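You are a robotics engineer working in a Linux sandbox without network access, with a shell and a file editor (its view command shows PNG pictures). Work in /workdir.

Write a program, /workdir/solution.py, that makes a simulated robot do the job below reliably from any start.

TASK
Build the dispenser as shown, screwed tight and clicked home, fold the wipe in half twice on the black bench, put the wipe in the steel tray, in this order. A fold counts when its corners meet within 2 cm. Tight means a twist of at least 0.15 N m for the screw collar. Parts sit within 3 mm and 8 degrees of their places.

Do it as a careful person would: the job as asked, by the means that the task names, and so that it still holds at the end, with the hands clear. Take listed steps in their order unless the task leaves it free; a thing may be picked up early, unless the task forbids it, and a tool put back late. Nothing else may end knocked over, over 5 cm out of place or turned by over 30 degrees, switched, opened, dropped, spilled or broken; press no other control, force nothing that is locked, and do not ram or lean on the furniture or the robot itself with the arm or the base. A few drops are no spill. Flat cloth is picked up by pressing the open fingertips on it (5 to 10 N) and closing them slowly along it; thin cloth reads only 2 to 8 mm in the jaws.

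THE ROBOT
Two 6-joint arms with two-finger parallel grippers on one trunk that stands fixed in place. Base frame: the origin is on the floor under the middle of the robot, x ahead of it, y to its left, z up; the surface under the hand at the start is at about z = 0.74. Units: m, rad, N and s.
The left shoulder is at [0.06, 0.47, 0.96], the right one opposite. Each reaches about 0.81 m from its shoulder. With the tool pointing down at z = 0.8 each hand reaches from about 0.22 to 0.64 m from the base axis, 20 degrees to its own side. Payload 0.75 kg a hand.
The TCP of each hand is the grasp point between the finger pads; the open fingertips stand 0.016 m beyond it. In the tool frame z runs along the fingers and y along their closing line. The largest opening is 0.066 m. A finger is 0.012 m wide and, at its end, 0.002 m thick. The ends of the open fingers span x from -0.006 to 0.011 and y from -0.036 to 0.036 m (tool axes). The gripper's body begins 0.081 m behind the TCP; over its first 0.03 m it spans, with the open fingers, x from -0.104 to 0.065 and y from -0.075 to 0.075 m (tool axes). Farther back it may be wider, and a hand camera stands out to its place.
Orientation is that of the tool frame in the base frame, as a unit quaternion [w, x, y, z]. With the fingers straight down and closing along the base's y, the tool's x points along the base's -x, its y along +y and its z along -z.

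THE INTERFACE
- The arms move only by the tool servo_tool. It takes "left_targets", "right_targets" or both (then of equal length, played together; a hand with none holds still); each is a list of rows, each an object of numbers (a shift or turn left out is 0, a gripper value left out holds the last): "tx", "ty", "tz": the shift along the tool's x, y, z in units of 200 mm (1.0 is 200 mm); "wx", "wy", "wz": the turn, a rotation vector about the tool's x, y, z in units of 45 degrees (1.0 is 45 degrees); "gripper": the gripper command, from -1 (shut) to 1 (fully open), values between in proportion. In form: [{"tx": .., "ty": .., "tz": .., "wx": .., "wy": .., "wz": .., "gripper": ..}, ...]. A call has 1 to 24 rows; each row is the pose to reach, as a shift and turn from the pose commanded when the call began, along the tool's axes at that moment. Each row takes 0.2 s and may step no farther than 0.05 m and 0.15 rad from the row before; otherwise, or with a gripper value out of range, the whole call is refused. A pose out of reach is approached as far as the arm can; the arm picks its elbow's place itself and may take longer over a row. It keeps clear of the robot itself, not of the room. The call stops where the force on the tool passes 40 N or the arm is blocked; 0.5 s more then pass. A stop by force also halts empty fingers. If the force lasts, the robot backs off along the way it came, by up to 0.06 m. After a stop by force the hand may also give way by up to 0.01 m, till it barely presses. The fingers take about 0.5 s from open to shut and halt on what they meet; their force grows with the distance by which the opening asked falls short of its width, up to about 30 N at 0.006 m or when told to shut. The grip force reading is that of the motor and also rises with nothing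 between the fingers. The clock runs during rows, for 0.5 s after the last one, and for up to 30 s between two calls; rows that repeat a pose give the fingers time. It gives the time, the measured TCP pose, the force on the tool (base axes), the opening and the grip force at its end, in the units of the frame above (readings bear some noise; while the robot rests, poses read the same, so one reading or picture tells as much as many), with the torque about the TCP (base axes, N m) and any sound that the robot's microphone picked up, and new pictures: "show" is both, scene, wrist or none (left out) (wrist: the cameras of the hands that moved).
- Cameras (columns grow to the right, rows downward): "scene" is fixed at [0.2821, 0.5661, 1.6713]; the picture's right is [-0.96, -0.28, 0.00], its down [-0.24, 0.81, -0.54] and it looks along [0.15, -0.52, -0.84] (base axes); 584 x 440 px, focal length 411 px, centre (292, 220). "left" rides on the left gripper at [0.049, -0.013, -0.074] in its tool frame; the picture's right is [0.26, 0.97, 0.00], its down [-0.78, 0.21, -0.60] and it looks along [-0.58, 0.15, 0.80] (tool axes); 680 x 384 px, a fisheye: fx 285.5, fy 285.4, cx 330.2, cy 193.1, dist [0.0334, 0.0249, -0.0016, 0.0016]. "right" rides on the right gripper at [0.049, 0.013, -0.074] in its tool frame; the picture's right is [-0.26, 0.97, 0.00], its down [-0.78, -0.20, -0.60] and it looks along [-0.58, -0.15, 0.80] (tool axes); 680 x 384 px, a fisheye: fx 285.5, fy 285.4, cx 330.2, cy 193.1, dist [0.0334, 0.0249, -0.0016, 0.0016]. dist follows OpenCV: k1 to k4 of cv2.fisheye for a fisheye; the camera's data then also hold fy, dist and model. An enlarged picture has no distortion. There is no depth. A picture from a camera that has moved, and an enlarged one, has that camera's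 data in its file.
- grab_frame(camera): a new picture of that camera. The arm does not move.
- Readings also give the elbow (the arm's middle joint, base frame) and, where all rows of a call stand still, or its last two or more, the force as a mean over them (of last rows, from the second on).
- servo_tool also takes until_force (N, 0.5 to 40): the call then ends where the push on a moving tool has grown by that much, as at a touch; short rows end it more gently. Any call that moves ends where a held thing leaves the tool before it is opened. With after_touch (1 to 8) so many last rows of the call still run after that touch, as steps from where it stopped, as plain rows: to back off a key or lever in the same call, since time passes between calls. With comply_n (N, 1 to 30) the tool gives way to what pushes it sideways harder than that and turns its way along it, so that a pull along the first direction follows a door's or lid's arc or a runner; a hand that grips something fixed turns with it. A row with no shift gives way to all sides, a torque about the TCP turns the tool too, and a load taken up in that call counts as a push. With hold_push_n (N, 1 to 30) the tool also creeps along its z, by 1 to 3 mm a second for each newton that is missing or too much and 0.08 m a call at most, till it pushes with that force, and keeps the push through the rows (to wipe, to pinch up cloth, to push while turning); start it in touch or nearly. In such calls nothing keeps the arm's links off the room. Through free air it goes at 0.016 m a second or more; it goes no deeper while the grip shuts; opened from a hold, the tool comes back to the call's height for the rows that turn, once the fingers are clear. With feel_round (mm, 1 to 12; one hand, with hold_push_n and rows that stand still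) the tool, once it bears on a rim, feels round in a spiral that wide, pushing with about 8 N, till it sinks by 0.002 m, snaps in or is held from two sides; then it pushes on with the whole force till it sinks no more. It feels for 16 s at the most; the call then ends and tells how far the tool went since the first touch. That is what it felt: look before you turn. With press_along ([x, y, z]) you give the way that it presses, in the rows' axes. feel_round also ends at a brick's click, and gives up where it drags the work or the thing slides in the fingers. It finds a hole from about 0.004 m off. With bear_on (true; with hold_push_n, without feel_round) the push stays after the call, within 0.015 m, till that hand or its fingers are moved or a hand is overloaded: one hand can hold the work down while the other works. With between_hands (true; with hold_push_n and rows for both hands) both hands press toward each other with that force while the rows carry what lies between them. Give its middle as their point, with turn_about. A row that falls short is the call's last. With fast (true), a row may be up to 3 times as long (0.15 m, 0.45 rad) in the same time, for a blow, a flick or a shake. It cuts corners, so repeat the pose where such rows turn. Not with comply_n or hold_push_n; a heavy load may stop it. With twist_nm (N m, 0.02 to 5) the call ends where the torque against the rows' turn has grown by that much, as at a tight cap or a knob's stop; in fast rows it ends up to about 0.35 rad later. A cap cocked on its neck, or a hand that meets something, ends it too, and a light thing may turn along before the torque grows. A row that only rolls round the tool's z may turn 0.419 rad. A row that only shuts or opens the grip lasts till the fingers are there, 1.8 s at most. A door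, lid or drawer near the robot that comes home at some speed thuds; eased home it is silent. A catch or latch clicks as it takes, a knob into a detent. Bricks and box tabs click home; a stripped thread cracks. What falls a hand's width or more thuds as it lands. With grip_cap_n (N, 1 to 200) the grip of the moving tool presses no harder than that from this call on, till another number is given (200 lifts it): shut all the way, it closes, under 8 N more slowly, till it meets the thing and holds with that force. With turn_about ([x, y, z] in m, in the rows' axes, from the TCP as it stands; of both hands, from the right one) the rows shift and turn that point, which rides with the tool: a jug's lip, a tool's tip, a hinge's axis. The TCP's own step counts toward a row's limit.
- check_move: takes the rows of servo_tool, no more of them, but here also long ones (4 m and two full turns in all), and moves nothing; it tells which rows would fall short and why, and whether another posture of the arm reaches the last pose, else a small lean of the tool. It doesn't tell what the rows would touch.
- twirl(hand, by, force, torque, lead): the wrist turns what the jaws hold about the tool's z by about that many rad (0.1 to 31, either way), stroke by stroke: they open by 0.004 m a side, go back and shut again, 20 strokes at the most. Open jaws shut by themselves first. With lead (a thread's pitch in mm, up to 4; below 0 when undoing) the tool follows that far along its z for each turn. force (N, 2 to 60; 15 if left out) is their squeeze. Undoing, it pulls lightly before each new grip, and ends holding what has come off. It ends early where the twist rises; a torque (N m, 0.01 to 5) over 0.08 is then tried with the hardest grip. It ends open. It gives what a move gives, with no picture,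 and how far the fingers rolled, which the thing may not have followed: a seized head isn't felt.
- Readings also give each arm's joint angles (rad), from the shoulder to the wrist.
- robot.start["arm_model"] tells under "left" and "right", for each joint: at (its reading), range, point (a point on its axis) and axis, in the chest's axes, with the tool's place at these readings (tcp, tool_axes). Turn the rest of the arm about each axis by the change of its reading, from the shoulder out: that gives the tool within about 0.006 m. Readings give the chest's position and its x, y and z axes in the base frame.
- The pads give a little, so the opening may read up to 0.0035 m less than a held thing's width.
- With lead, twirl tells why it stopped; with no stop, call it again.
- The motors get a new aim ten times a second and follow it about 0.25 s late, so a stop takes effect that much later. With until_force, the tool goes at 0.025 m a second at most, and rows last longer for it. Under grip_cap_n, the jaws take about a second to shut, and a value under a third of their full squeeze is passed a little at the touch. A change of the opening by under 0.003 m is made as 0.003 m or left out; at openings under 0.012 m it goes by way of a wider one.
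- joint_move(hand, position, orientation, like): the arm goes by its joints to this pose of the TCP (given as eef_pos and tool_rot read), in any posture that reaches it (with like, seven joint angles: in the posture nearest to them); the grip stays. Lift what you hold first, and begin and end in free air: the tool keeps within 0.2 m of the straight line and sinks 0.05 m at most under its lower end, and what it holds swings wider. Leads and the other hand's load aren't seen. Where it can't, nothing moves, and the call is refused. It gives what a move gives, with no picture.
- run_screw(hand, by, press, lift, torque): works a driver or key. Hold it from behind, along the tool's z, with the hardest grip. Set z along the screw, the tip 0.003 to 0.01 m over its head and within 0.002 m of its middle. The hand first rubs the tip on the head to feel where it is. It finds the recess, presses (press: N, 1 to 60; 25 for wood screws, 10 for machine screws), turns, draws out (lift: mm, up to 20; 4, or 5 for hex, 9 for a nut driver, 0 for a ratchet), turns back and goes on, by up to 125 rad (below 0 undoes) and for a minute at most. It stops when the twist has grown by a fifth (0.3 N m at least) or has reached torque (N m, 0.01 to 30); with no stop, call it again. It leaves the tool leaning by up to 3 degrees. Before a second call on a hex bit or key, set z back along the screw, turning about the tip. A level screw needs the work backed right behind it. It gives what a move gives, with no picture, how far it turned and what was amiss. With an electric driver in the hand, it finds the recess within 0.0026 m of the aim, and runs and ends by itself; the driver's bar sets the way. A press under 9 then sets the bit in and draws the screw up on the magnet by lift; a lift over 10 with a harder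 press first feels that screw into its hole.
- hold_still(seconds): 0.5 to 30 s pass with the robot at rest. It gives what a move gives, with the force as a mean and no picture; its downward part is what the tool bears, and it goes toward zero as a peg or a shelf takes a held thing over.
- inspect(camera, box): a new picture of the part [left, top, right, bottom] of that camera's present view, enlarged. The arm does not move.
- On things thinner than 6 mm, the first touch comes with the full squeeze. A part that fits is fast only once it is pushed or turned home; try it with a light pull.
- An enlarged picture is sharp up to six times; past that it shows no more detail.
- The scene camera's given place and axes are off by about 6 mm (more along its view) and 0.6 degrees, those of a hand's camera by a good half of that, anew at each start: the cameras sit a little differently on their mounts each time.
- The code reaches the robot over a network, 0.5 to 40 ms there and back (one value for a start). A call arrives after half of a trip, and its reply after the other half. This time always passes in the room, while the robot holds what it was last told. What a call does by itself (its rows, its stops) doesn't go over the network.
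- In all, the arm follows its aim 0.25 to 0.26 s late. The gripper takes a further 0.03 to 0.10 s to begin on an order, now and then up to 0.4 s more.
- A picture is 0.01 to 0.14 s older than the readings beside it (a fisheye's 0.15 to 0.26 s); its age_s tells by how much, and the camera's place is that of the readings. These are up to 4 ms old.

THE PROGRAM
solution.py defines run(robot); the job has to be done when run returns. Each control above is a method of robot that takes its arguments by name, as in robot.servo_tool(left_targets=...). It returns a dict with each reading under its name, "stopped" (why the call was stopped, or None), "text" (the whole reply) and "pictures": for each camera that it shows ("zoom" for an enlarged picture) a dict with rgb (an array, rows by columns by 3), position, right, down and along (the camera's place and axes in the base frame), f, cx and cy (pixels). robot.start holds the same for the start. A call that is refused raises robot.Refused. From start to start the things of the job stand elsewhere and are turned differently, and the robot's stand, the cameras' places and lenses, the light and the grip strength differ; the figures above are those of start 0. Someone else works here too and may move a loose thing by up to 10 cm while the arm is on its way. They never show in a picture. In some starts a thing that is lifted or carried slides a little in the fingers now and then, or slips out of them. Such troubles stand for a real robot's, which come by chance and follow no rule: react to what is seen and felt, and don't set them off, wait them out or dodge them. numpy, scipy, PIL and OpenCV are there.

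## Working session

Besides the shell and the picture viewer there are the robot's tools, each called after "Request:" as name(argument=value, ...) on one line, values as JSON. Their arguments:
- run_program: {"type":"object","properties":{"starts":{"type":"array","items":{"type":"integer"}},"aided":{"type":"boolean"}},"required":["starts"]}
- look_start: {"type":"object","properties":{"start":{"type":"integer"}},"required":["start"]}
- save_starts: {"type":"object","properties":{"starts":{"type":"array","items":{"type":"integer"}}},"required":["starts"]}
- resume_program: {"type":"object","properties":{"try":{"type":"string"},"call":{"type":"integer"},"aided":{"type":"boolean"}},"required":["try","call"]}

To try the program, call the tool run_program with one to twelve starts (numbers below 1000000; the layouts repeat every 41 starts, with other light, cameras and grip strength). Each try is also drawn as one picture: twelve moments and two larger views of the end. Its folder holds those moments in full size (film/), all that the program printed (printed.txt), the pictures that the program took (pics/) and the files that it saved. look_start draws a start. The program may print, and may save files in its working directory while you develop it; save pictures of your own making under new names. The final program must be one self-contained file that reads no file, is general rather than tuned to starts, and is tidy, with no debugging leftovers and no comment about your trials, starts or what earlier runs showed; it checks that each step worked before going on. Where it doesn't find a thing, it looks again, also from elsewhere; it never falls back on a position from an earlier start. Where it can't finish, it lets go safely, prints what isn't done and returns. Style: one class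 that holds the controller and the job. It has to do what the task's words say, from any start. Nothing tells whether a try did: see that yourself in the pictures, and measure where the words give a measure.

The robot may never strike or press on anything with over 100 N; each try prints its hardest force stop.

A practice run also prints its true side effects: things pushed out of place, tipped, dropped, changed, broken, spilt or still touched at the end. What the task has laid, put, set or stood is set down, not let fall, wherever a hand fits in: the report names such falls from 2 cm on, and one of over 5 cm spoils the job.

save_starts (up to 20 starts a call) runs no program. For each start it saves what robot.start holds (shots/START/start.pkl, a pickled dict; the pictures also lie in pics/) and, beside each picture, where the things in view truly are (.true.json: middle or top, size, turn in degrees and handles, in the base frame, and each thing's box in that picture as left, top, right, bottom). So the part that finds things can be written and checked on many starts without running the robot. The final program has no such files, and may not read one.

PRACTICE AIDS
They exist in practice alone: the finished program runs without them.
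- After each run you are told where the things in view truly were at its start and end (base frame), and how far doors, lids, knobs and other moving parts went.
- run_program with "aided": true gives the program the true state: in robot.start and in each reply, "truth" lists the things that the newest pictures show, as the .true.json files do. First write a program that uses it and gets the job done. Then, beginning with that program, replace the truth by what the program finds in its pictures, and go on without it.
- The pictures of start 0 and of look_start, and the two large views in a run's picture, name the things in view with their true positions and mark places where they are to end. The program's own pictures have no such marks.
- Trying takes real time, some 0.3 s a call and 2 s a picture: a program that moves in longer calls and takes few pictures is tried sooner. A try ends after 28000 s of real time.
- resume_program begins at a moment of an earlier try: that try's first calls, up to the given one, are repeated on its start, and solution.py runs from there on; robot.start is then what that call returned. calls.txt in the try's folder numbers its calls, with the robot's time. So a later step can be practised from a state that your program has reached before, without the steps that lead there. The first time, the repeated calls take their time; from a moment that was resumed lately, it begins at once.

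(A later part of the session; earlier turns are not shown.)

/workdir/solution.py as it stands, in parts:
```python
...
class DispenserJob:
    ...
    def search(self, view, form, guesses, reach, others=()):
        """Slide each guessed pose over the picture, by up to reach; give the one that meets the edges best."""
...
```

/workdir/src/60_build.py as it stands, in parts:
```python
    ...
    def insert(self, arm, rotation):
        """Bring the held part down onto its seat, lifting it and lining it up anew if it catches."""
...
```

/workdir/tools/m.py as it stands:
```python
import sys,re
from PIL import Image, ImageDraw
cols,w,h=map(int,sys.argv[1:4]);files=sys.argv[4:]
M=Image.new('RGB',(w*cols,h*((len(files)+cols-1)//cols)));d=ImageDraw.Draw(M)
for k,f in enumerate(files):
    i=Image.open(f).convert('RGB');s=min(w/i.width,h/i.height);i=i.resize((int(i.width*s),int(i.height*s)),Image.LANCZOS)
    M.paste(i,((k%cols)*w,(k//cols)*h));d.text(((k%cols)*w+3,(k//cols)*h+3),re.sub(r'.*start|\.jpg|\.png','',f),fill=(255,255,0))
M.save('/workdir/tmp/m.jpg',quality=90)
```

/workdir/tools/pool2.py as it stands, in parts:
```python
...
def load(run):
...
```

```bash
cd /workdir && cat > tmp/seq2.py <<'EOF'
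import sys;sys.path.insert(0,'tools')
from pool2 import *
f=lambda p:'(%3d %3d %2d)'%tuple(p)
g=lambda p:'(%3d %3d)'%tuple(p[:2])
rows=[]
for run in sys.argv[1:]:
  for R in load(run):
    r=R[2]
    if 'smooth' not in r['st']:continue
    tip=r['at'][0][0];S=r['st']['smooth'][0]
    L=open('runs/%s_start%s/log.txt'%tuple(R['id'].split('/'))).read().split('PLAN 2')[-1].split('\n')
    G=lambda k:[list(map(int,m)) for m in re.findall(r'bend (\d+) (\d+) yaw (-?\d+) (-?\d+) (-?\d+)',[l for l in L if 'stances '+k in l][0])]
    h,rt,l=G('haul'),G('return'),G('lay');s=1 if r['p'][0]['arm']=='l' else -1
    F=lambda x,y0,s:'b%3d %2d y%4d l%4d %3d'%(x[0],x[1],s*(x[2]-y0),x[3],x[4])
    C=r['p'][0]['C'];az=np.degrees(np.arctan2(C[1,0],C[0,0]))
    t=S[0]+(S[2]+S[3])/2-tip
    rows.append((t[0],'%-7s'%R['id'],r['p'][0]['arm'],'top',g(t),'B',g(S[0]-tip),'az %4.0f'%az,(C[:2,3]*1000).round(),F(l[2],h[0][2],s),'|',F(l[5],h[1][2],-s),'seen',r['seen'][-1]['miss'] if r['seen'] else None,sum(r['w'],[])))
for r in sorted(rows,key=lambda r:r[0]):print(*r[1:-1],np.round(r[-1],1))
EOF
python tmp/seq2.py 037 038 039; A=runs/039_start96; B=runs/039_start83; C=runs/039_start84; D=runs/039_start91; python tools/m.py 3 520 390 $A/t49_down.jpg $A/t50_laid.jpg $A/t51_smooth.jpg $B/t29_down.jpg $B/t30_laid.jpg $B/t31_smooth.jpg $C/t55_down.jpg $C/t56_laid.jpg $C/t57_smooth.jpg $D/t30_down.jpg $D/t31_laid.jpg $D/t32_smooth.jpg
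```

```text
039/96  l top (-56 -19) B (-26 -18) az   32 [314. -54.] b117 49 y  29 l  15  26 | b 38 77 y 118 l -10  80 seen [-18.  16.] [2.7 2.2]
038/18  l top (-51 -32) B (-57 -20) az   29 [307. -12.] b 68 72 y  74 l  47  61 | b 53 68 y 101 l  -6  81 seen [-4. 12.] [2.3 2.3]
039/83  l top (-50 -30) B (-35 -27) az   31 [311. -29.] b101 56 y  50 l  37  29 | b 36 98 y 119 l -29  71 seen [-10. -13.] [2.1 1.9]
039/93  l top (-44 -21) B (-40 -13) az   20 [292. -61.] b 83 67 y  66 l  50  45 | b 50 74 y  92 l  20  72 seen [-7. -7.] [3.  2.3]
037/52  r top (-43 -29) B (-36 -36) az  -28 [ 323. -116.] b 80 45 y  49 l  62  52 | b 49 112 y 124 l -42  46 seen [ 7. -6.] [2.2 2.1]
039/86  l top (-41 -23) B (-51 -24) az   30 [294.  -2.] b 90 52 y  52 l  57  35 | b 32 79 y 117 l -15  79 seen [ 8. -8.] [2.3 1.7]
039/95  r top (-40 -27) B (-31 -20) az   -8 [ 374. -174.] b 64 67 y  76 l  38  56 | b 23 88 y 123 l -41  85 seen [-36.  15.] [0.  2.5 1.5 2.1]
037/55  l top (-39 -34) B (-18 -26) az   46 [372. -72.] b 23 83 y 134 l -30  96 | b 33 100 y 134 l -54  52 seen None [2.4 2.1]
037/60  l top (-38 -29) B (-25 -21) az   41 [333. -60.] b 69 68 y  72 l  48  58 | b 46 101 y 121 l -27  56 seen [5. 6.] [2.4 2. ]
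038/10  l top (-37 -37) B (-45 -24) az   32 [300. -42.] b 75 64 y  69 l  54  54 | b 36 92 y 119 l -29  71 seen [  1. -10.] [2.9 2.4]
038/15  l top (-37 -25) B (-49 -26) az   28 [300. -16.] b 92 49 y  51 l  57  35 | b 46 89 y 105 l -14  80 seen [-11. -17.] [3.1 1.9]
037/57  l top (-36 -10) B (-35  -3) az   41 [319. -70.] b 63 74 y  81 l  48  58 | b 56 84 y 105 l -15  65 seen [6. 6.] [2.2 2.2]
039/88  l top (-36 -24) B (-43 -14) az   15 [ 359. -118.] b 22 83 y 127 l  -8  80 | b 55 68 y  89 l   8  80 seen [-10.  -5.] [2.1 1.5]
039/97  l top (-35 -34) B (-22 -31) az   44 [305. -67.] b 74 66 y  65 l  62  44 | b 58 84 y 105 l -30  75 seen [6. 4.] [2.8 2. ]
038/5   l top (-33 -24) B (-35 -18) az   29 [300.   5.] b 70 70 y  74 l  48  59 | b 47 93 y 112 l  -2  67 seen [-10.   6.] [2.8 2. ]
038/4   l top (-33 -24) B (-39 -25) az   26 [286.  12.] b 80 65 y  65 l  69  30 | b 32 82 y 115 l -10  80 seen [ -9. -15.] [2.2 2. ]
037/41  l top (-32 -28) B (-38 -29) az   46 [304. -81.] b 72 70 y  70 l  55  51 | b 40 96 y 122 l -23  63 seen [ 6. -5.] [2.5 1.9]
037/49  l top (-32 -23) B (-24 -18) az   29 [322. -22.] b 69 70 y  74 l  48  59 | b 38 83 y 118 l  -8  80 seen [25. 12.] [3.  1.5 3.6]
038/2   l top (-31 -16) B (-50 -13) az   43 [323. -81.] b 82 52 y  55 l  52  54 | b 41 101 y 122 l -20  64 seen [-7. -3.] [1.9 1.8]
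038/12  r top (-31 -23) B (-47 -38) az   46 [ 400. -144.] b 47 82 y 119 l -27  76 | b 68 72 y  65 l  61  46 seen [  2. -24.] [1.9 8.6]
038/47  r top (-29   6) B (-27   0) az  -10 [ 360. -184.] b 58 66 y  80 l  42  69 | b 47 98 y 107 l -40  54 seen [-29.  19.] [1.8 2.9]
039/90  l top (-29 -26) B (-25 -30) az   26 [323. -21.] b 72 68 y  77 l  49  59 | b 33 78 y 111 l -10  80 seen [ -2. -11.] [2.3 1.9]
038/7   l top (-26 -27) B (-36 -19) az   29 [303. -51.] b 70 70 y  74 l  49  59 | b 47 93 y 112 l  -2  67 seen [-9.  4.] [3.  2.7]
037/58  l top (-25 -33) B (-31 -21) az   31 [307. -49.] b 46 90 y 110 l  28  71 | b 43 79 y 102 l   5  75 seen [ 11. -16.] [3.  3.4]
038/9   l top (-25 -22) B (-10   8) az   42 [295. -15.] b 75 64 y  64 l  62  45 | b 25 106 y 133 l -18  65 seen [-10.   5.] [1.9 2.7]
039/84  l top (-25 -26) B (-29 -20) az   39 [337. -55.] b 60 75 y  86 l  35  68 | b 46 104 y 120 l -26  56 seen [-4.  3.] [3.6 2.4]
038/8   r top (-24 -26) B (-54 -33) az   26 [ 349. -121.] b 53 76 y 101 l  17  73 | b 65 74 y  74 l  44  63 seen [  9. -21.] [1.5 2.2 1.5 8.7 1.9]
038/14  l top (-23 -14) B (-29 -28) az   42 [373. -49.] b 26 97 y 138 l -46  83 | b 44 92 y 120 l -39  66 seen None [1.8 2.1]
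037/50  l top (-22 -28) B (-18 -21) az   42 [311. -30.] b 74 65 y  64 l  61  46 | b 47 101 y 120 l -29  55 seen [-2.  6.] [3.2 2.5]
039/94  l top (-22 -25) B (-24  -9) az   44 [303. -27.] b 70 70 y  65 l  60  48 | b 51 89 y 119 l -37  67 seen [-14.  21.] [1.8 2.3]
039/91  l top (-21 -15) B (-26 -25) az   43 [302. -28.] b 72 67 y  64 l  60  47 | b 44 96 y 119 l -17  65 seen [ 3. 11.] [2.  1.8]
037/44  l top (-21 -31) B (-45   6) az   44 [296. -75.] b 69 71 y  64 l  59  48 | b 50 97 y 122 l -15  65 seen [15. 37.] [1.9 1.6 2.2]
037/46  l top (-21 -33) B (-34 -15) az   44 [303. -43.] b 72 68 y  64 l  61  46 | b 61 86 y 107 l -28  76 seen [-5. 18.] [2.2 1.6 3.2]
037/53  r top ( 20  26) B (-24  -7) az   43 [ 397. -117.] b 35 93 y 120 l -33  74 | b 78 61 y  64 l  65  41 seen [20. 22.] [2.  7.9]
```

View /workdir/tmp/m.jpg

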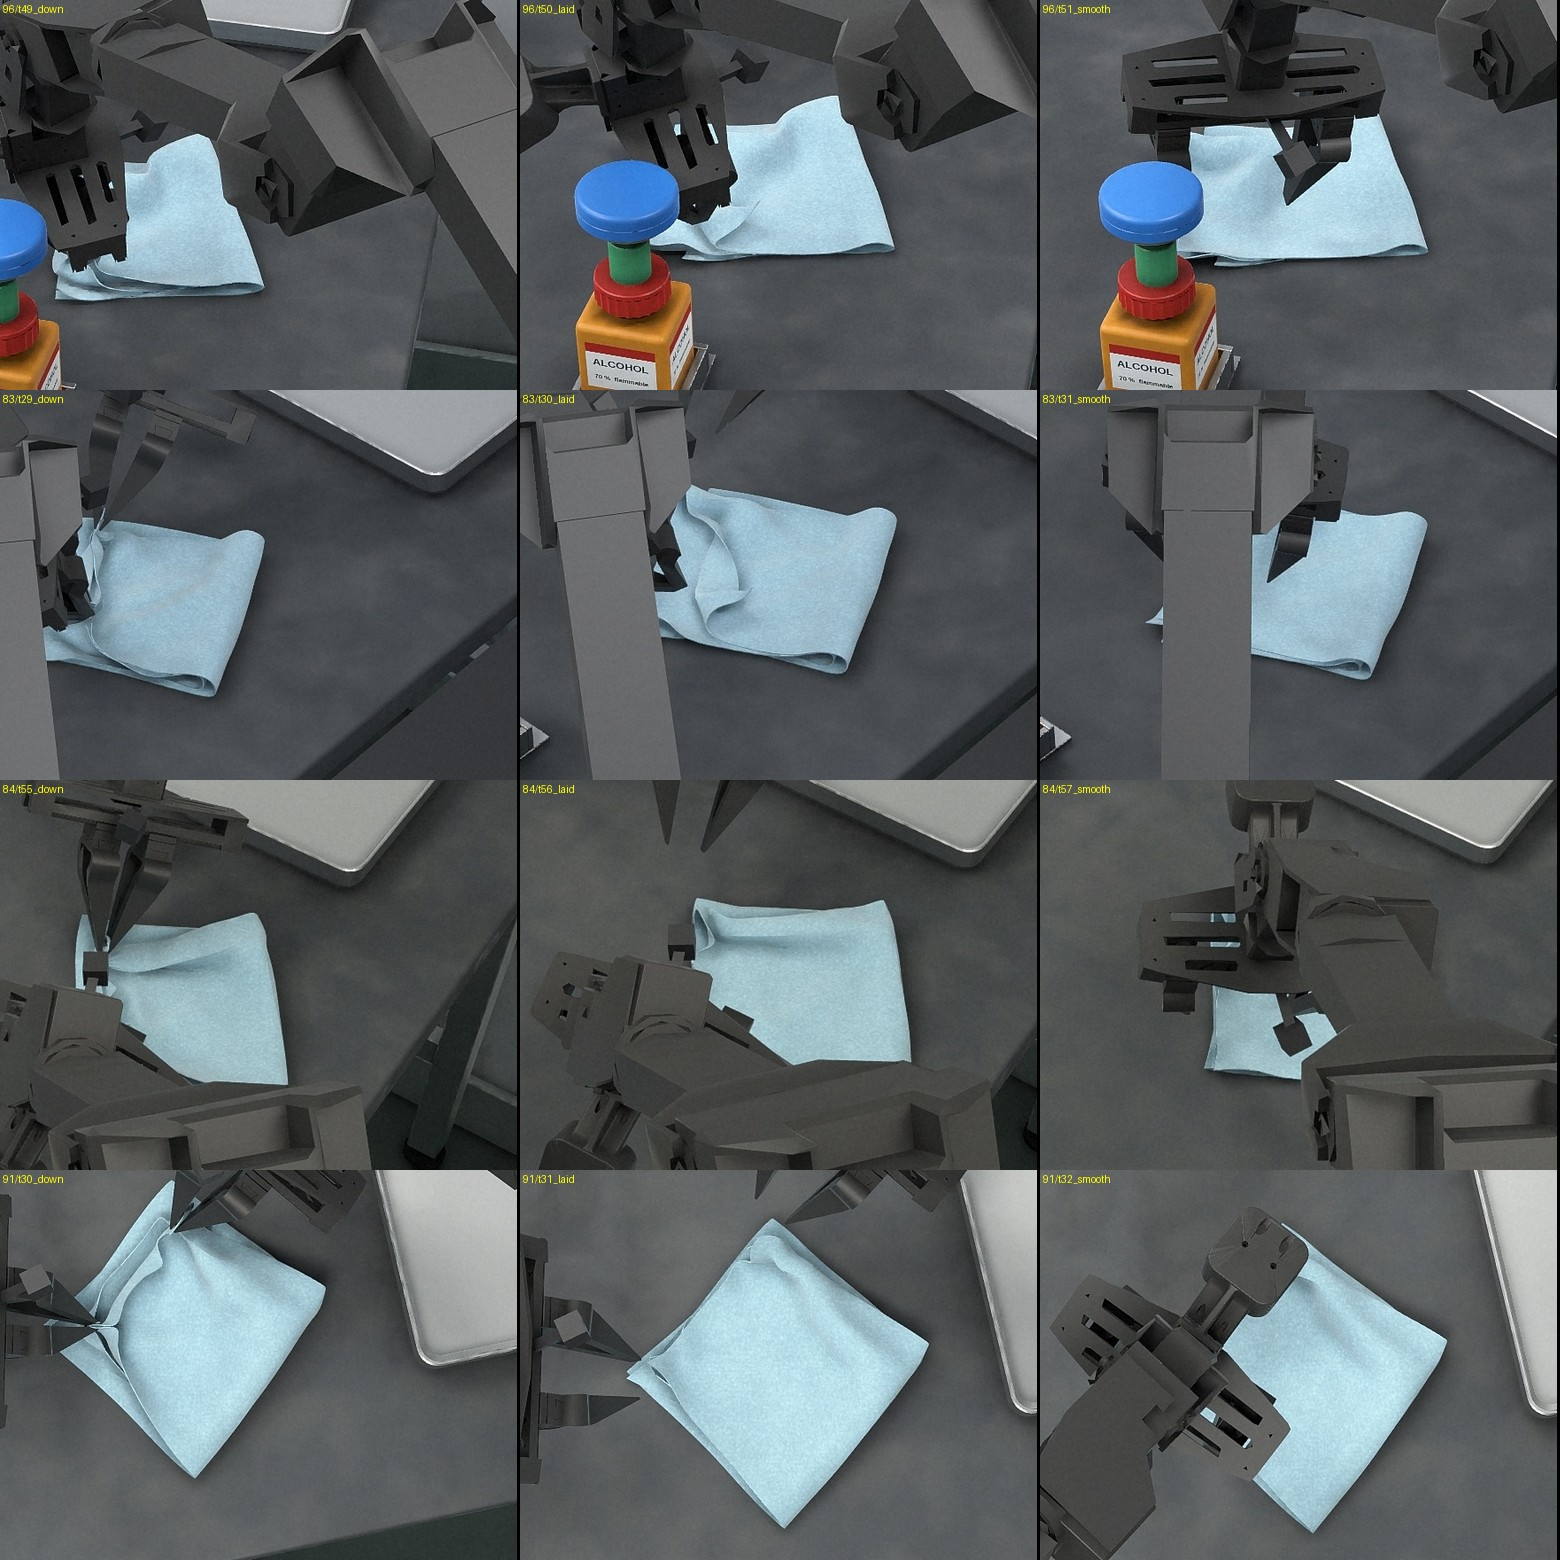

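```bash
cd /workdir && cat tmp/creep.py; python tmp/creep.py 037 038 039
```

```text
import sys;sys.path.insert(0,'tools')
from pool2 import *
for run in sys.argv[1:]:
  for R in load(run):
    r=R[1]
    if len(r['seen'])<4 or 'laid' not in r['st']:continue
    o=[]
    for k in(0,1):
        s1,s2=r['seen'][-4+k],r['seen'][-2+k];at=r['at'][k];c=sorted(at[1:],key=lambda p:p[2])
        if len(c)<2 or not s2['truth']:o.append('?');continue
        o.append('1st (%3d %3d) 2nd (%3d %3d) | tip (%3d %3d %2d) B (%3d %3d) top (%3d %3d %2d) laid (%3d %3d %2d)'%(*s1['miss'],*s2['miss'],*at[0],*c[0][:2],*c[1],*r['st']['laid'][k][1]))
    print('%-7s'%R['id'],' || '.join(o))
037/41  1st ( -2  14) 2nd ( -1   0) | tip ( 12  18  9) B (  3  -1) top (  3   7 10) laid (  4   4  4) || 1st (  7 -14) 2nd ( -4  -1) | tip ( 13  17 12) B (  0   1) top (  6  11 12) laid (  7  11  1)
037/44  1st ( -3  15) 2nd ( -1   2) | tip ( 12  19  9) B (  3   1) top (  1   8 12) laid ( -5  11  6) || 1st (  1 -13) 2nd ( -4  -1) | tip ( 15  16 12) B ( -3   1) top (  7   8  7) laid ( 14   7  1)
037/46  1st (  7  17) 2nd ( -1   2) | tip ( 13  17 10) B (  3   0) top (  6  10  9) laid (  3   7  1) || 1st ( 11 -14) 2nd ( -2   0) | tip ( 15  16 10) B ( -6   0) top (  6   6  9) laid ( 13   4  1)
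037/49  1st ( 24  -1) 2nd ( -3   1) | tip ( 13  18 11) B ( 12   5) top ( -3  -5  1) laid ( 18   3  1) || 1st ( 14   2) 2nd ( -1   1) | tip ( 15  18 14) B (  0   5) top (  8  14 13) laid ( 21  17  0)
037/50  1st ( 19   3) 2nd ( -1   1) | tip ( 13  17 14) B (  3   2) top (  5   8  7) laid ( -8   5  0) || 1st (  9  -2) 2nd ( -4   1) | tip ( 14  18 13) B ( -1   1) top (  5   7 14) laid ( -3   5  0)
037/52  1st ( 16   7) 2nd (  0   2) | tip ( 15  17 10) B (  0   3) top (  4  10  9) laid ( -1   4  0) || 1st ( 28  -6) 2nd (  0   1) | tip ( 13  18 10) B (  1   0) top (  4   5  7) laid (  2   7  1)
037/53  1st (  5  23) 2nd ( -1   4) | tip ( 14  30 12) B ( -6   7) top ( 13  26 31) laid (  1  52 10) || 1st ( 64 -18) 2nd (  0   2) | tip ( 14  18 15) B (  4   2) top (  0  12 12) laid ( -7   6  0)
037/55  1st (  5   6) 2nd ( -2  -1) | tip ( 11  16  8) B (  7  -1) top (  0   3  6) laid ( -7   0 11) || 1st (  4  -7) 2nd (  0   0) | tip ( 14  16 11) B (  0   1) top ( 12  15  8) laid (  8  11  1)
037/57  1st ( 30   0) 2nd ( -1   1) | tip ( 13  18 14) B (  3   1) top (  5  12 31) laid ( -1   4 11) || 1st ( 26   1) 2nd (  1   1) | tip ( 15  18 14) B (  3   1) top (  4   7 13) laid (-21  13  0)
037/58  1st ( 11   6) 2nd ( -1   1) | tip ( 14  19 13) B (  3  -1) top ( 10  17 26) laid ( -3  15 13) || 1st ( 11  -6) 2nd (  0   0) | tip ( 14  17 12) B (  1   2) top (  1   9 10) laid (  2   2  1)
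037/60  1st (  2  11) 2nd ( -1   2) | tip ( 12  19 12) B (  6   0) top (  1   8 14) laid ( -3   7  5) || 1st (-14  -7) 2nd ( -3   1) | tip ( 15  17 13) B ( -2   2) top (  3   5 18) laid (  4   6  1)
038/2   1st (  0  23) 2nd (  1   4) | tip ( 11  17  4) B (  4   3) top (  4  13  9) laid ( -4   9  7) || 1st (  2 -22) 2nd ( -7  -2) | tip ( 16  16 12) B ( 13  14) top ( -6   0  1) laid ( 11   2  1)
038/4   1st (  2  14) 2nd (  0   2) | tip ( 16  19 13) B (  2   2) top (  4   8 13) laid (  1   6  8) || 1st ( -4 -13) 2nd ( -7   0) | tip ( 16  17 12) B ( -6   0) top (  7   7  8) laid ( 11  15  1)
038/5   1st (-16  26) 2nd ( -1   2) | tip ( 13  16  5) B (  2   1) top (  9  10  6) laid (  3   9  3) || 1st ( -4 -22) 2nd ( -1  -1) | tip ( 14  18 12) B ( -2   1) top (  2   8 15) laid ( 16   1  2)
038/7   1st ( -1  19) 2nd ( -1   1) | tip ( 13  19  6) B (  3  -1) top (  5   7  5) laid (  8   2  4) || 1st (  1 -18) 2nd ( -1   0) | tip ( 16  15 10) B ( -4   1) top (  6  11 24) laid (  9   9 11)
038/8   1st ( 35  -6) 2nd ( 37  -6) | tip ( 15  19 12) B (-33  28) top ( 12  14 14) laid ( 43   6  1) || 1st (-29  25) 2nd (-30  25) | tip ( 15  17 10) B ( 73   2) top ( 11  12 19) laid (-48  25 18)
038/9   1st ( 10   8) 2nd ( -9   6) | tip ( 13  19  7) B ( 23  20) top (  6   8  1) laid (-12 -18  7) || 1st (-11  -1) 2nd ( -8   2) | tip ( 16  16 12) B ( -9   3) top ( 10  10  3) laid ( 19  13  1)
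038/10  1st ( 16  16) 2nd (  0   1) | tip ( 13  18  5) B (  4   1) top (  5   7  4) laid (  2   3  4) || 1st ( 24 -15) 2nd ( -5  -1) | tip ( 15  18 13) B ( -2   1) top (  3  10 13) laid (  3   4  1)
038/12  1st (  8   5) 2nd ( -1   1) | tip ( 15  16 12) B ( -7   3) top (  6   8 12) laid ( 12   9  1) || 1st ( 39  -3) 2nd (  0   1) | tip ( 15  16 10) B (  3   3) top ( 13  15  9) laid (  8   9  0)
038/14  1st ( 15 -10) 2nd (  7  22) | tip ( 14  19 13) B ( 26  21) top (  7   6 17) laid (-11 -11  7) || 1st (  4 -13) 2nd (  4 -13) | tip ( 15  17 10) B (  4 -13) top (  4  12  4) laid ( -6  24  8)
038/15  1st (  5   7) 2nd ( -1   0) | tip ( 14  18  7) B (  4  -3) top (  7   5  1) laid (  1   9  2) || 1st (  1  -7) 2nd ( -2   0) | tip ( 15  17 12) B ( -4   4) top (  4   8 17) laid (  4   6  1)
038/18  1st (-28  13) 2nd ( -1   1) | tip ( 13  17  6) B (  2   1) top (  9  14 15) laid (  6   7  8) || 1st (-33 -12) 2nd (  0   2) | tip ( 16  17 12) B ( -2   2) top (  8  12  2) laid ( 14   3  1)
038/47  1st (  5  -1) 2nd ( -3   0) | tip ( 16  15 12) B (  0   1) top (  9   5 12) laid (  6   1  3) || 1st (-13   2) 2nd (  0   0) | tip ( 13  17 11) B ( -3  -1) top (  4  10 12) laid ( 12   8  1)
039/83  1st ( 30   9) 2nd ( -1   0) | tip ( 14  17 13) B ( -8   3) top (  0   9  4) laid (-11  15  3) || 1st ( 34 -11) 2nd ( -3  -1) | tip ( 13  17 11) B ( -8  -3) top ( -6   6 14) laid ( -6  11  0)
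039/84  1st ( 13   3) 2nd ( -1   2) | tip ( 13  17 11) B (  2   2) top (  2   5 11) laid (  1   2  5) || 1st ( -7  -2) 2nd ( -6   0) | tip ( 13  16 12) B ( -5   0) top (  7   9  8) laid (  8  10  1)
039/86  1st (  0  12) 2nd ( -1   1) | tip ( 12  22  8) B ( -2   3) top (  3  10  3) laid (  3   6  1) || 1st (  3 -12) 2nd ( -3   1) | tip ( 14  17 14) B ( -1  -2) top (  6   5 15) laid ( 10  11  1)
039/88  1st (  6  39) 2nd (  0   4) | tip ( 13  17 14) B (  2   4) top (  4  11 20) laid ( -6  10  8) || 1st ( 51 -34) 2nd ( -4  -1) | tip ( 13  17 13) B (  0   1) top (  9  12 10) laid ( 12  12  2)
039/90  1st ( 38  -7) 2nd ( -1   1) | tip ( 13  19  9) B (  5   7) top ( -5   0  1) laid ( 10   2  1) || 1st ( 15   8) 2nd ( -1   2) | tip ( 13  18 14) B (  2   1) top (  5  15 10) laid ( -4   7  0)
039/91  1st ( 15  10) 2nd (  4   4) | tip ( 12  19 11) B (  4   3) top (  3  10 13) laid (  1   4  4) || 1st (  5 -11) 2nd (-11  -2) | tip ( 13  17 14) B ( -7   0) top (  6   5  9) laid ( 11   7  1)
039/93  1st (  4   7) 2nd (  0   2) | tip ( 12  19  6) B (  4   2) top (  5   7  8) laid (  0   4  5) || 1st (-12  -5) 2nd ( -5   0) | tip ( 15  17 13) B ( -2  -1) top (  5   7 17) laid (  7   2  1)
039/94  1st ( 14  13) 2nd (  0   1) | tip ( 10  19  5) B (  0   3) top (  1   9  6) laid (  5   2  4) || 1st (  8 -13) 2nd ( -6  -1) | tip ( 14  17 11) B ( 13   9) top ( -1  -1  1) laid ( 12  18  1)
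039/95  1st (  6 -13) 2nd ( -1   0) | tip ( 15  15  7) B (  0   5) top ( 18   7 17) laid ( 11   5 19) || 1st (-13  14) 2nd (  0   4) | tip ( 13  15 12) B ( -1  -2) top (  9  12 12) laid (  8  13  1)
039/96  1st (-19  27) 2nd ( -2  -1) | tip ( 13  18 15) B (  6   0) top (  6   3 19) laid ( -7  10 14) || 1st ( 12 -26) 2nd ( -2  -1) | tip ( 13  17 11) B ( -1   2) top (  4  13  7) laid (  4   6  4)
039/97  1st (  4   4) 2nd ( -1   1) | tip ( 13  20 13) B (  4   0) top ( 10  14 26) laid ( -1  14 14) || 1st (  2  -3) 2nd ( -4   0) | tip ( 14  17 10) B ( -3   2) top (  3  10 22) laid (  5   2  6)
```

```bash
cd /workdir && cat > tmp/seq3.py <<'EOF'
import sys;sys.path.insert(0,'tools')
from pool2 import *
f=lambda p:'(%3d %3d %2d)'%tuple(p)
g=lambda p:'(%3d %3d)'%tuple(p[:2])
rows=[]
for run in sys.argv[1:]:
  for R in load(run):
    r=R[2]
    if 'smooth' not in r['st'] or not r['seen']:continue
    src=open('runs/%s_start%s/solution.py'%tuple(R['id'].split('/'))).read()
    ga,gb=map(float,re.search(r'else \(([\d.]+) \* miss @ along, ([\d.]+) \* miss @ across',src).groups()) if '* miss @ along' in src else (1,1)
    s=r['seen'][-1];m=s['miss'];sh=np.array([ga*m[0]-22,gb*m[1]*0.27/0.24])
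    sh[0]+=-gb*m[1]*0.07/0.24
    tip=r['at'][0][0];L=r['st']['laid'][0];S=r['st']['smooth'][0]
    print('%-7s'%R['id'],'seen',g(m),'truth',*map(f,s['truth']),'| laid B',g(L[0][:2]+sh),'A',g(L[0][:2]+L[1][:2]+sh),'| sm B',g(S[0][:2]+sh),'A',g(S[0][:2]+S[1][:2]+sh),'| B-seen',g(S[0][:2]+sh-m),'A-seen',g(S[0][:2]+S[1][:2]+sh-m),'tip',f(tip),'top-bot',g((S[2]+S[3]-S[1])/2))
EOF
python tmp/seq3.py 037 038 039
```

```text
037/41  seen (  6  -5) truth (  8  -1  3) (  5  -2  1) | laid B (-19   1) A (-19  -1) | sm B (-14  -4) A (-13  -7) | B-seen (-20   0) A-seen (-19  -2) tip ( 40  28 21) top-bot (  5   2)
037/44  seen ( 15  37) truth ( -2  62  7) ( -8  70  1) | laid B (-29  64) A (-23  57) | sm B (-22  57) A (-16  50) | B-seen (-37  20) A-seen (-31  13) tip ( 38  29 22) top-bot ( 21 -33)
037/46  seen ( -5  18) truth ( -1  28  2) ( -3  27  1) | laid B (-33  31) A (-33  25) | sm B (-24  23) A (-23  17) | B-seen (-19   5) A-seen (-18   0) tip ( 38  28 19) top-bot ( 12 -15)
037/49  seen ( 25  12) truth ( 20  20  1) ( 21  16  1) | laid B (  7  15) A (  5   6) | sm B ( 12  15) A ( 10   5) | B-seen (-12   3) A-seen (-14  -6) tip ( 40  26 17) top-bot ( -7   0)
037/50  seen ( -2   6) truth (  1   3  1) ( -1  14  1) | laid B ( -9  16) A (-10   3) | sm B ( -3  11) A ( -4  -2) | B-seen ( -1   5) A-seen ( -2  -8) tip ( 39  29 20) top-bot ( -3   0)
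037/52  seen (  7  -6) truth ( 17  -8  2) ( 10  -9  1) | laid B (-15  -5) A ( -3 -17) | sm B (-10 -10) A (  0 -20) | B-seen (-17  -4) A-seen ( -7 -14) tip ( 41  29 20) top-bot (-12  12)
037/53  seen ( 20  22) truth ( 16  41  1) ( 71  23  6) | laid B (  7  39) A ( 62  25) | sm B (  8  35) A ( 49  29) | B-seen (-11  13) A-seen ( 29   7) tip ( 42  29 15) top-bot ( 24  36)
037/57  seen (  6   6) truth ( 16   9 15) ( 10  15  1) | laid B (-13  29) A ( -5  11) | sm B (-14  29) A (-12   6) | B-seen (-20  23) A-seen (-18   0) tip ( 39  29 22) top-bot ( -2   4)
037/58  seen ( 11 -16) truth ( 25 -14 16) (  8  -7  1) | laid B ( -3  -2) A (  8 -13) | sm B ( -3  -2) A (  5 -19) | B-seen (-14  13) A-seen ( -5  -3) tip ( 38  28 21) top-bot (  1  -3)
037/60  seen (  5   6) truth ( 11   5  3) (  8   9  1) | laid B ( -6  14) A ( -5   7) | sm B ( -2  10) A ( -1   3) | B-seen ( -7   4) A-seen ( -6  -2) tip ( 41  28 21) top-bot (-14  -5)
038/2   seen ( -7  -3) truth (  5  -4  8) ( -5   1  1) | laid B (-38  15) A (-36   8) | sm B (-31   9) A (-29   2) | B-seen (-24  12) A-seen (-22   5) tip ( 45  25 15) top-bot ( 18   0)
038/4   seen ( -9 -15) truth (  5 -14 10) (  1 -15  1) | laid B (-24 -11) A (-21 -12) | sm B (-19 -13) A (-17 -15) | B-seen (-10   1) A-seen ( -8   0) tip ( 45  26 17) top-bot (  5   2)
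038/5   seen (-10   6) truth (  1  15  3) ( -1   9  1) | laid B (-21  16) A (-21   9) | sm B (-20  15) A (-20   8) | B-seen (-10   9) A-seen (-10   2) tip ( 46  28 18) top-bot (  1  -3)
038/7   seen ( -9   4) truth ( -7  17  2) ( -8  11  1) | laid B (-23  10) A (-23  11) | sm B (-19   9) A (-18   9) | B-seen (-10   5) A-seen ( -9   5) tip ( 47  25 15) top-bot (  9  -8)
038/8   seen (  9 -21) truth (  1 -22  1) ( -5  14  2) | laid B (-17 -24) A (-20  11) | sm B (-17 -26) A (-19   9) | B-seen (-26  -5) A-seen (-28  30) tip ( 46  27 18) top-bot ( 31 -11)
038/9   seen (-10   5) truth ( -4  36  6) ( 17  40  1) | laid B ( -1  44) A (-23  30) | sm B (  4  40) A (-18  25) | B-seen ( 14  35) A-seen ( -8  20) tip ( 46  28 22) top-bot ( -3 -23)
038/10  seen (  1 -10) truth (  8  -8  7) (  6 -10  1) | laid B (-22  -6) A (-23 -10) | sm B (-17  -8) A (-18 -13) | B-seen (-18   1) A-seen (-19  -3) tip ( 46  25 15) top-bot (  8 -10)
038/12  seen (  2 -24) truth (  4 -25  1) ( 12 -14  2) | laid B (-25 -28) A (-18 -23) | sm B (-16 -30) A ( -8 -24) | B-seen (-18  -6) A-seen (-10   0) tip ( 45  30 20) top-bot ( 12  11)
038/15  seen (-11 -17) truth (  5 -17  5) ( -3 -16  1) | laid B (-34 -13) A (-34 -24) | sm B (-30 -16) A (-30 -25) | B-seen (-19   0) A-seen (-19  -8) tip ( 45  26 15) top-bot ( 12   5)
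038/18  seen ( -4  12) truth ( -2  26  8) ( -8  23  1) | laid B (-41  26) A (-34  29) | sm B (-38  20) A (-34  18) | B-seen (-34   8) A-seen (-30   6) tip ( 47  29 19) top-bot (  3 -11)
038/47  seen (-29  19) truth ( 13  32  2) (  5  21  1) | laid B (-29  42) A (-21  50) | sm B (-30  42) A (-22  50) | B-seen ( -1  23) A-seen (  6  31) tip ( 47  24 14) top-bot ( -6   2)
039/83  seen (-10 -13) truth ( 14 -20  9) (  8 -10  1) | laid B (-27 -11) A (-34 -23) | sm B (-24 -12) A (-31 -25) | B-seen (-14   0) A-seen (-21 -12) tip ( 37  27 20) top-bot (-11   3)
039/84  seen ( -4   3) truth (  3  10  4) (  2   8  1) | laid B (-21  15) A (-22  13) | sm B (-18  10) A (-19   9) | B-seen (-14   7) A-seen (-15   6) tip ( 37  28 19) top-bot (  4  -5)
039/86  seen (  8  -8) truth ( 10  -5  2) (  5  -6  1) | laid B (-31  -3) A (-26  -8) | sm B (-28  -4) A (-25  -9) | B-seen (-36   3) A-seen (-33  -1) tip ( 36  27 17) top-bot (  8   3)
039/88  seen (-10  -5) truth ( -4  -4  9) ( -8  -2  1) | laid B (-33   6) A (-31   5) | sm B (-31  10) A (-29   9) | B-seen (-21  15) A-seen (-19  14) tip ( 40  29 22) top-bot (  5  -9)
039/90  seen ( -2 -11) truth (  8  -8  2) (  5 -11  1) | laid B ( -8  -8) A ( 11  -4) | sm B ( -9 -12) A (  2 -11) | B-seen ( -7  -1) A-seen (  4   0) tip ( 36  28 20) top-bot (-10   3)
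039/91  seen (  3  11) truth (  5  13  2) (  2  15  1) | laid B (-21  20) A (-17  17) | sm B (-14  14) A (-11  10) | B-seen (-17   3) A-seen (-14   0) tip ( 34  29 19) top-bot (  3  11)
039/93  seen ( -7  -7) truth ( -3  -3  2) ( -6  -1  1) | laid B (-34   8) A (-33  -1) | sm B (-28   7) A (-27  -2) | B-seen (-21  14) A-seen (-20   4) tip ( 38  27 19) top-bot ( -4  -3)
039/94  seen (-14  21) truth (-14  41  1) (-14  36  1) | laid B (-30  47) A (-34  50) | sm B (-25  40) A (-28  43) | B-seen (-11  19) A-seen (-14  22) tip ( 37  29 19) top-bot (  3 -17)
039/95  seen (-36  15) truth ( 19  20  3) (  4  15  1) | laid B (-47  26) A (-32  22) | sm B (-48  22) A (-32  18) | B-seen (-12   7) A-seen (  3   3) tip ( 38  28 19) top-bot (-17  -5)
039/96  seen (-18  16) truth ( -5  18 16) (-10  23  1) | laid B (-31  28) A (-35  20) | sm B (-28  25) A (-32  16) | B-seen (-10   9) A-seen (-14   0) tip ( 38  28 17) top-bot (-28   3)
039/97  seen (  6   4) truth ( 15   7 15) (  4   8  1) | laid B ( -9   8) A ( -1   0) | sm B ( -6   4) A ( -1  -7) | B-seen (-12   0) A-seen ( -7 -11) tip ( 34  32 25) top-bot (-15   2)
```

```bash
cd /workdir && cat dev/cloth_util.py | grep -n "def show_cloth" -A22; cat > tmp/l2.py <<'EOF'
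import sys;sys.path.insert(0,'tools')
from pool2 import *
want=sys.argv[1:]
for run in sorted({w[:3] for w in want}):
  for R in load(run):
    if (R['id'] in want or run in want) and R[2]['seen']:print('runs/%s/t%02d_corner.jpg'%(R['id'].replace('/','_start'),R[2]['seen'][-1]['n']))
EOF
python tools/m.py 2 800 300 $(python tmp/l2.py 037/44 037/46 039/94 038/9 038/18 038/7 039/95 038/47 039/83 039/96)
```

```text
31:    def show_cloth(self,tag,views,centre,reach,cell,points,corner=None):
32-        counts=np.full(2,4*int(reach/cell/2));origin=centre[:2]-(counts-1)*cell/2
33-        m=np.zeros(counts,np.uint8);m[tuple(np.round((points[:,:2]-origin)/cell).astype(int).T)]=1
34-        ims=[]
35-        for v in views:
36-            im,w=self.chart(v,origin,cell,counts,BENCH+0.003);im=(im*np.where(w>0,1,0.4)[...,None]).clip(0,255).astype(np.uint8)[...,::-1].copy()
37-            cv2.drawContours(im,cv2.findContours(m,cv2.RETR_LIST,cv2.CHAIN_APPROX_NONE)[0],-1,(0,0,255),1);ims.append(im[::-1,::-1])
38-        cv2.imwrite('t%02d_%s.jpg'%(self.n,tag),np.hstack(ims))
39-        pickle.dump(dict(views=[{**vars(v),'arm':v.arm.name,'smooth':None,'rgb':cv2.imencode('.jpg',(v.rgb/v.arm.balance).round().clip(0,255).astype(np.uint8),[1,96])[1]} for v in views],centre=centre,reach=reach,cell=cell,corner=corner,own=self.own+self.gauge,phase=self.phase,tools=[self.tool(a) for a in self.arms],widths=[a.width for a in self.arms],balance=[v.arm.balance for v in views]),open('t%02d.pkl'%self.n,'wb'));self.n+=1
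40-def run(robot):
41-    j=Cloth(robot)
42-    try:main(j,robot)
43-    except Exception:j.note(traceback.format_exc());print(traceback.format_exc()[-200:])
```

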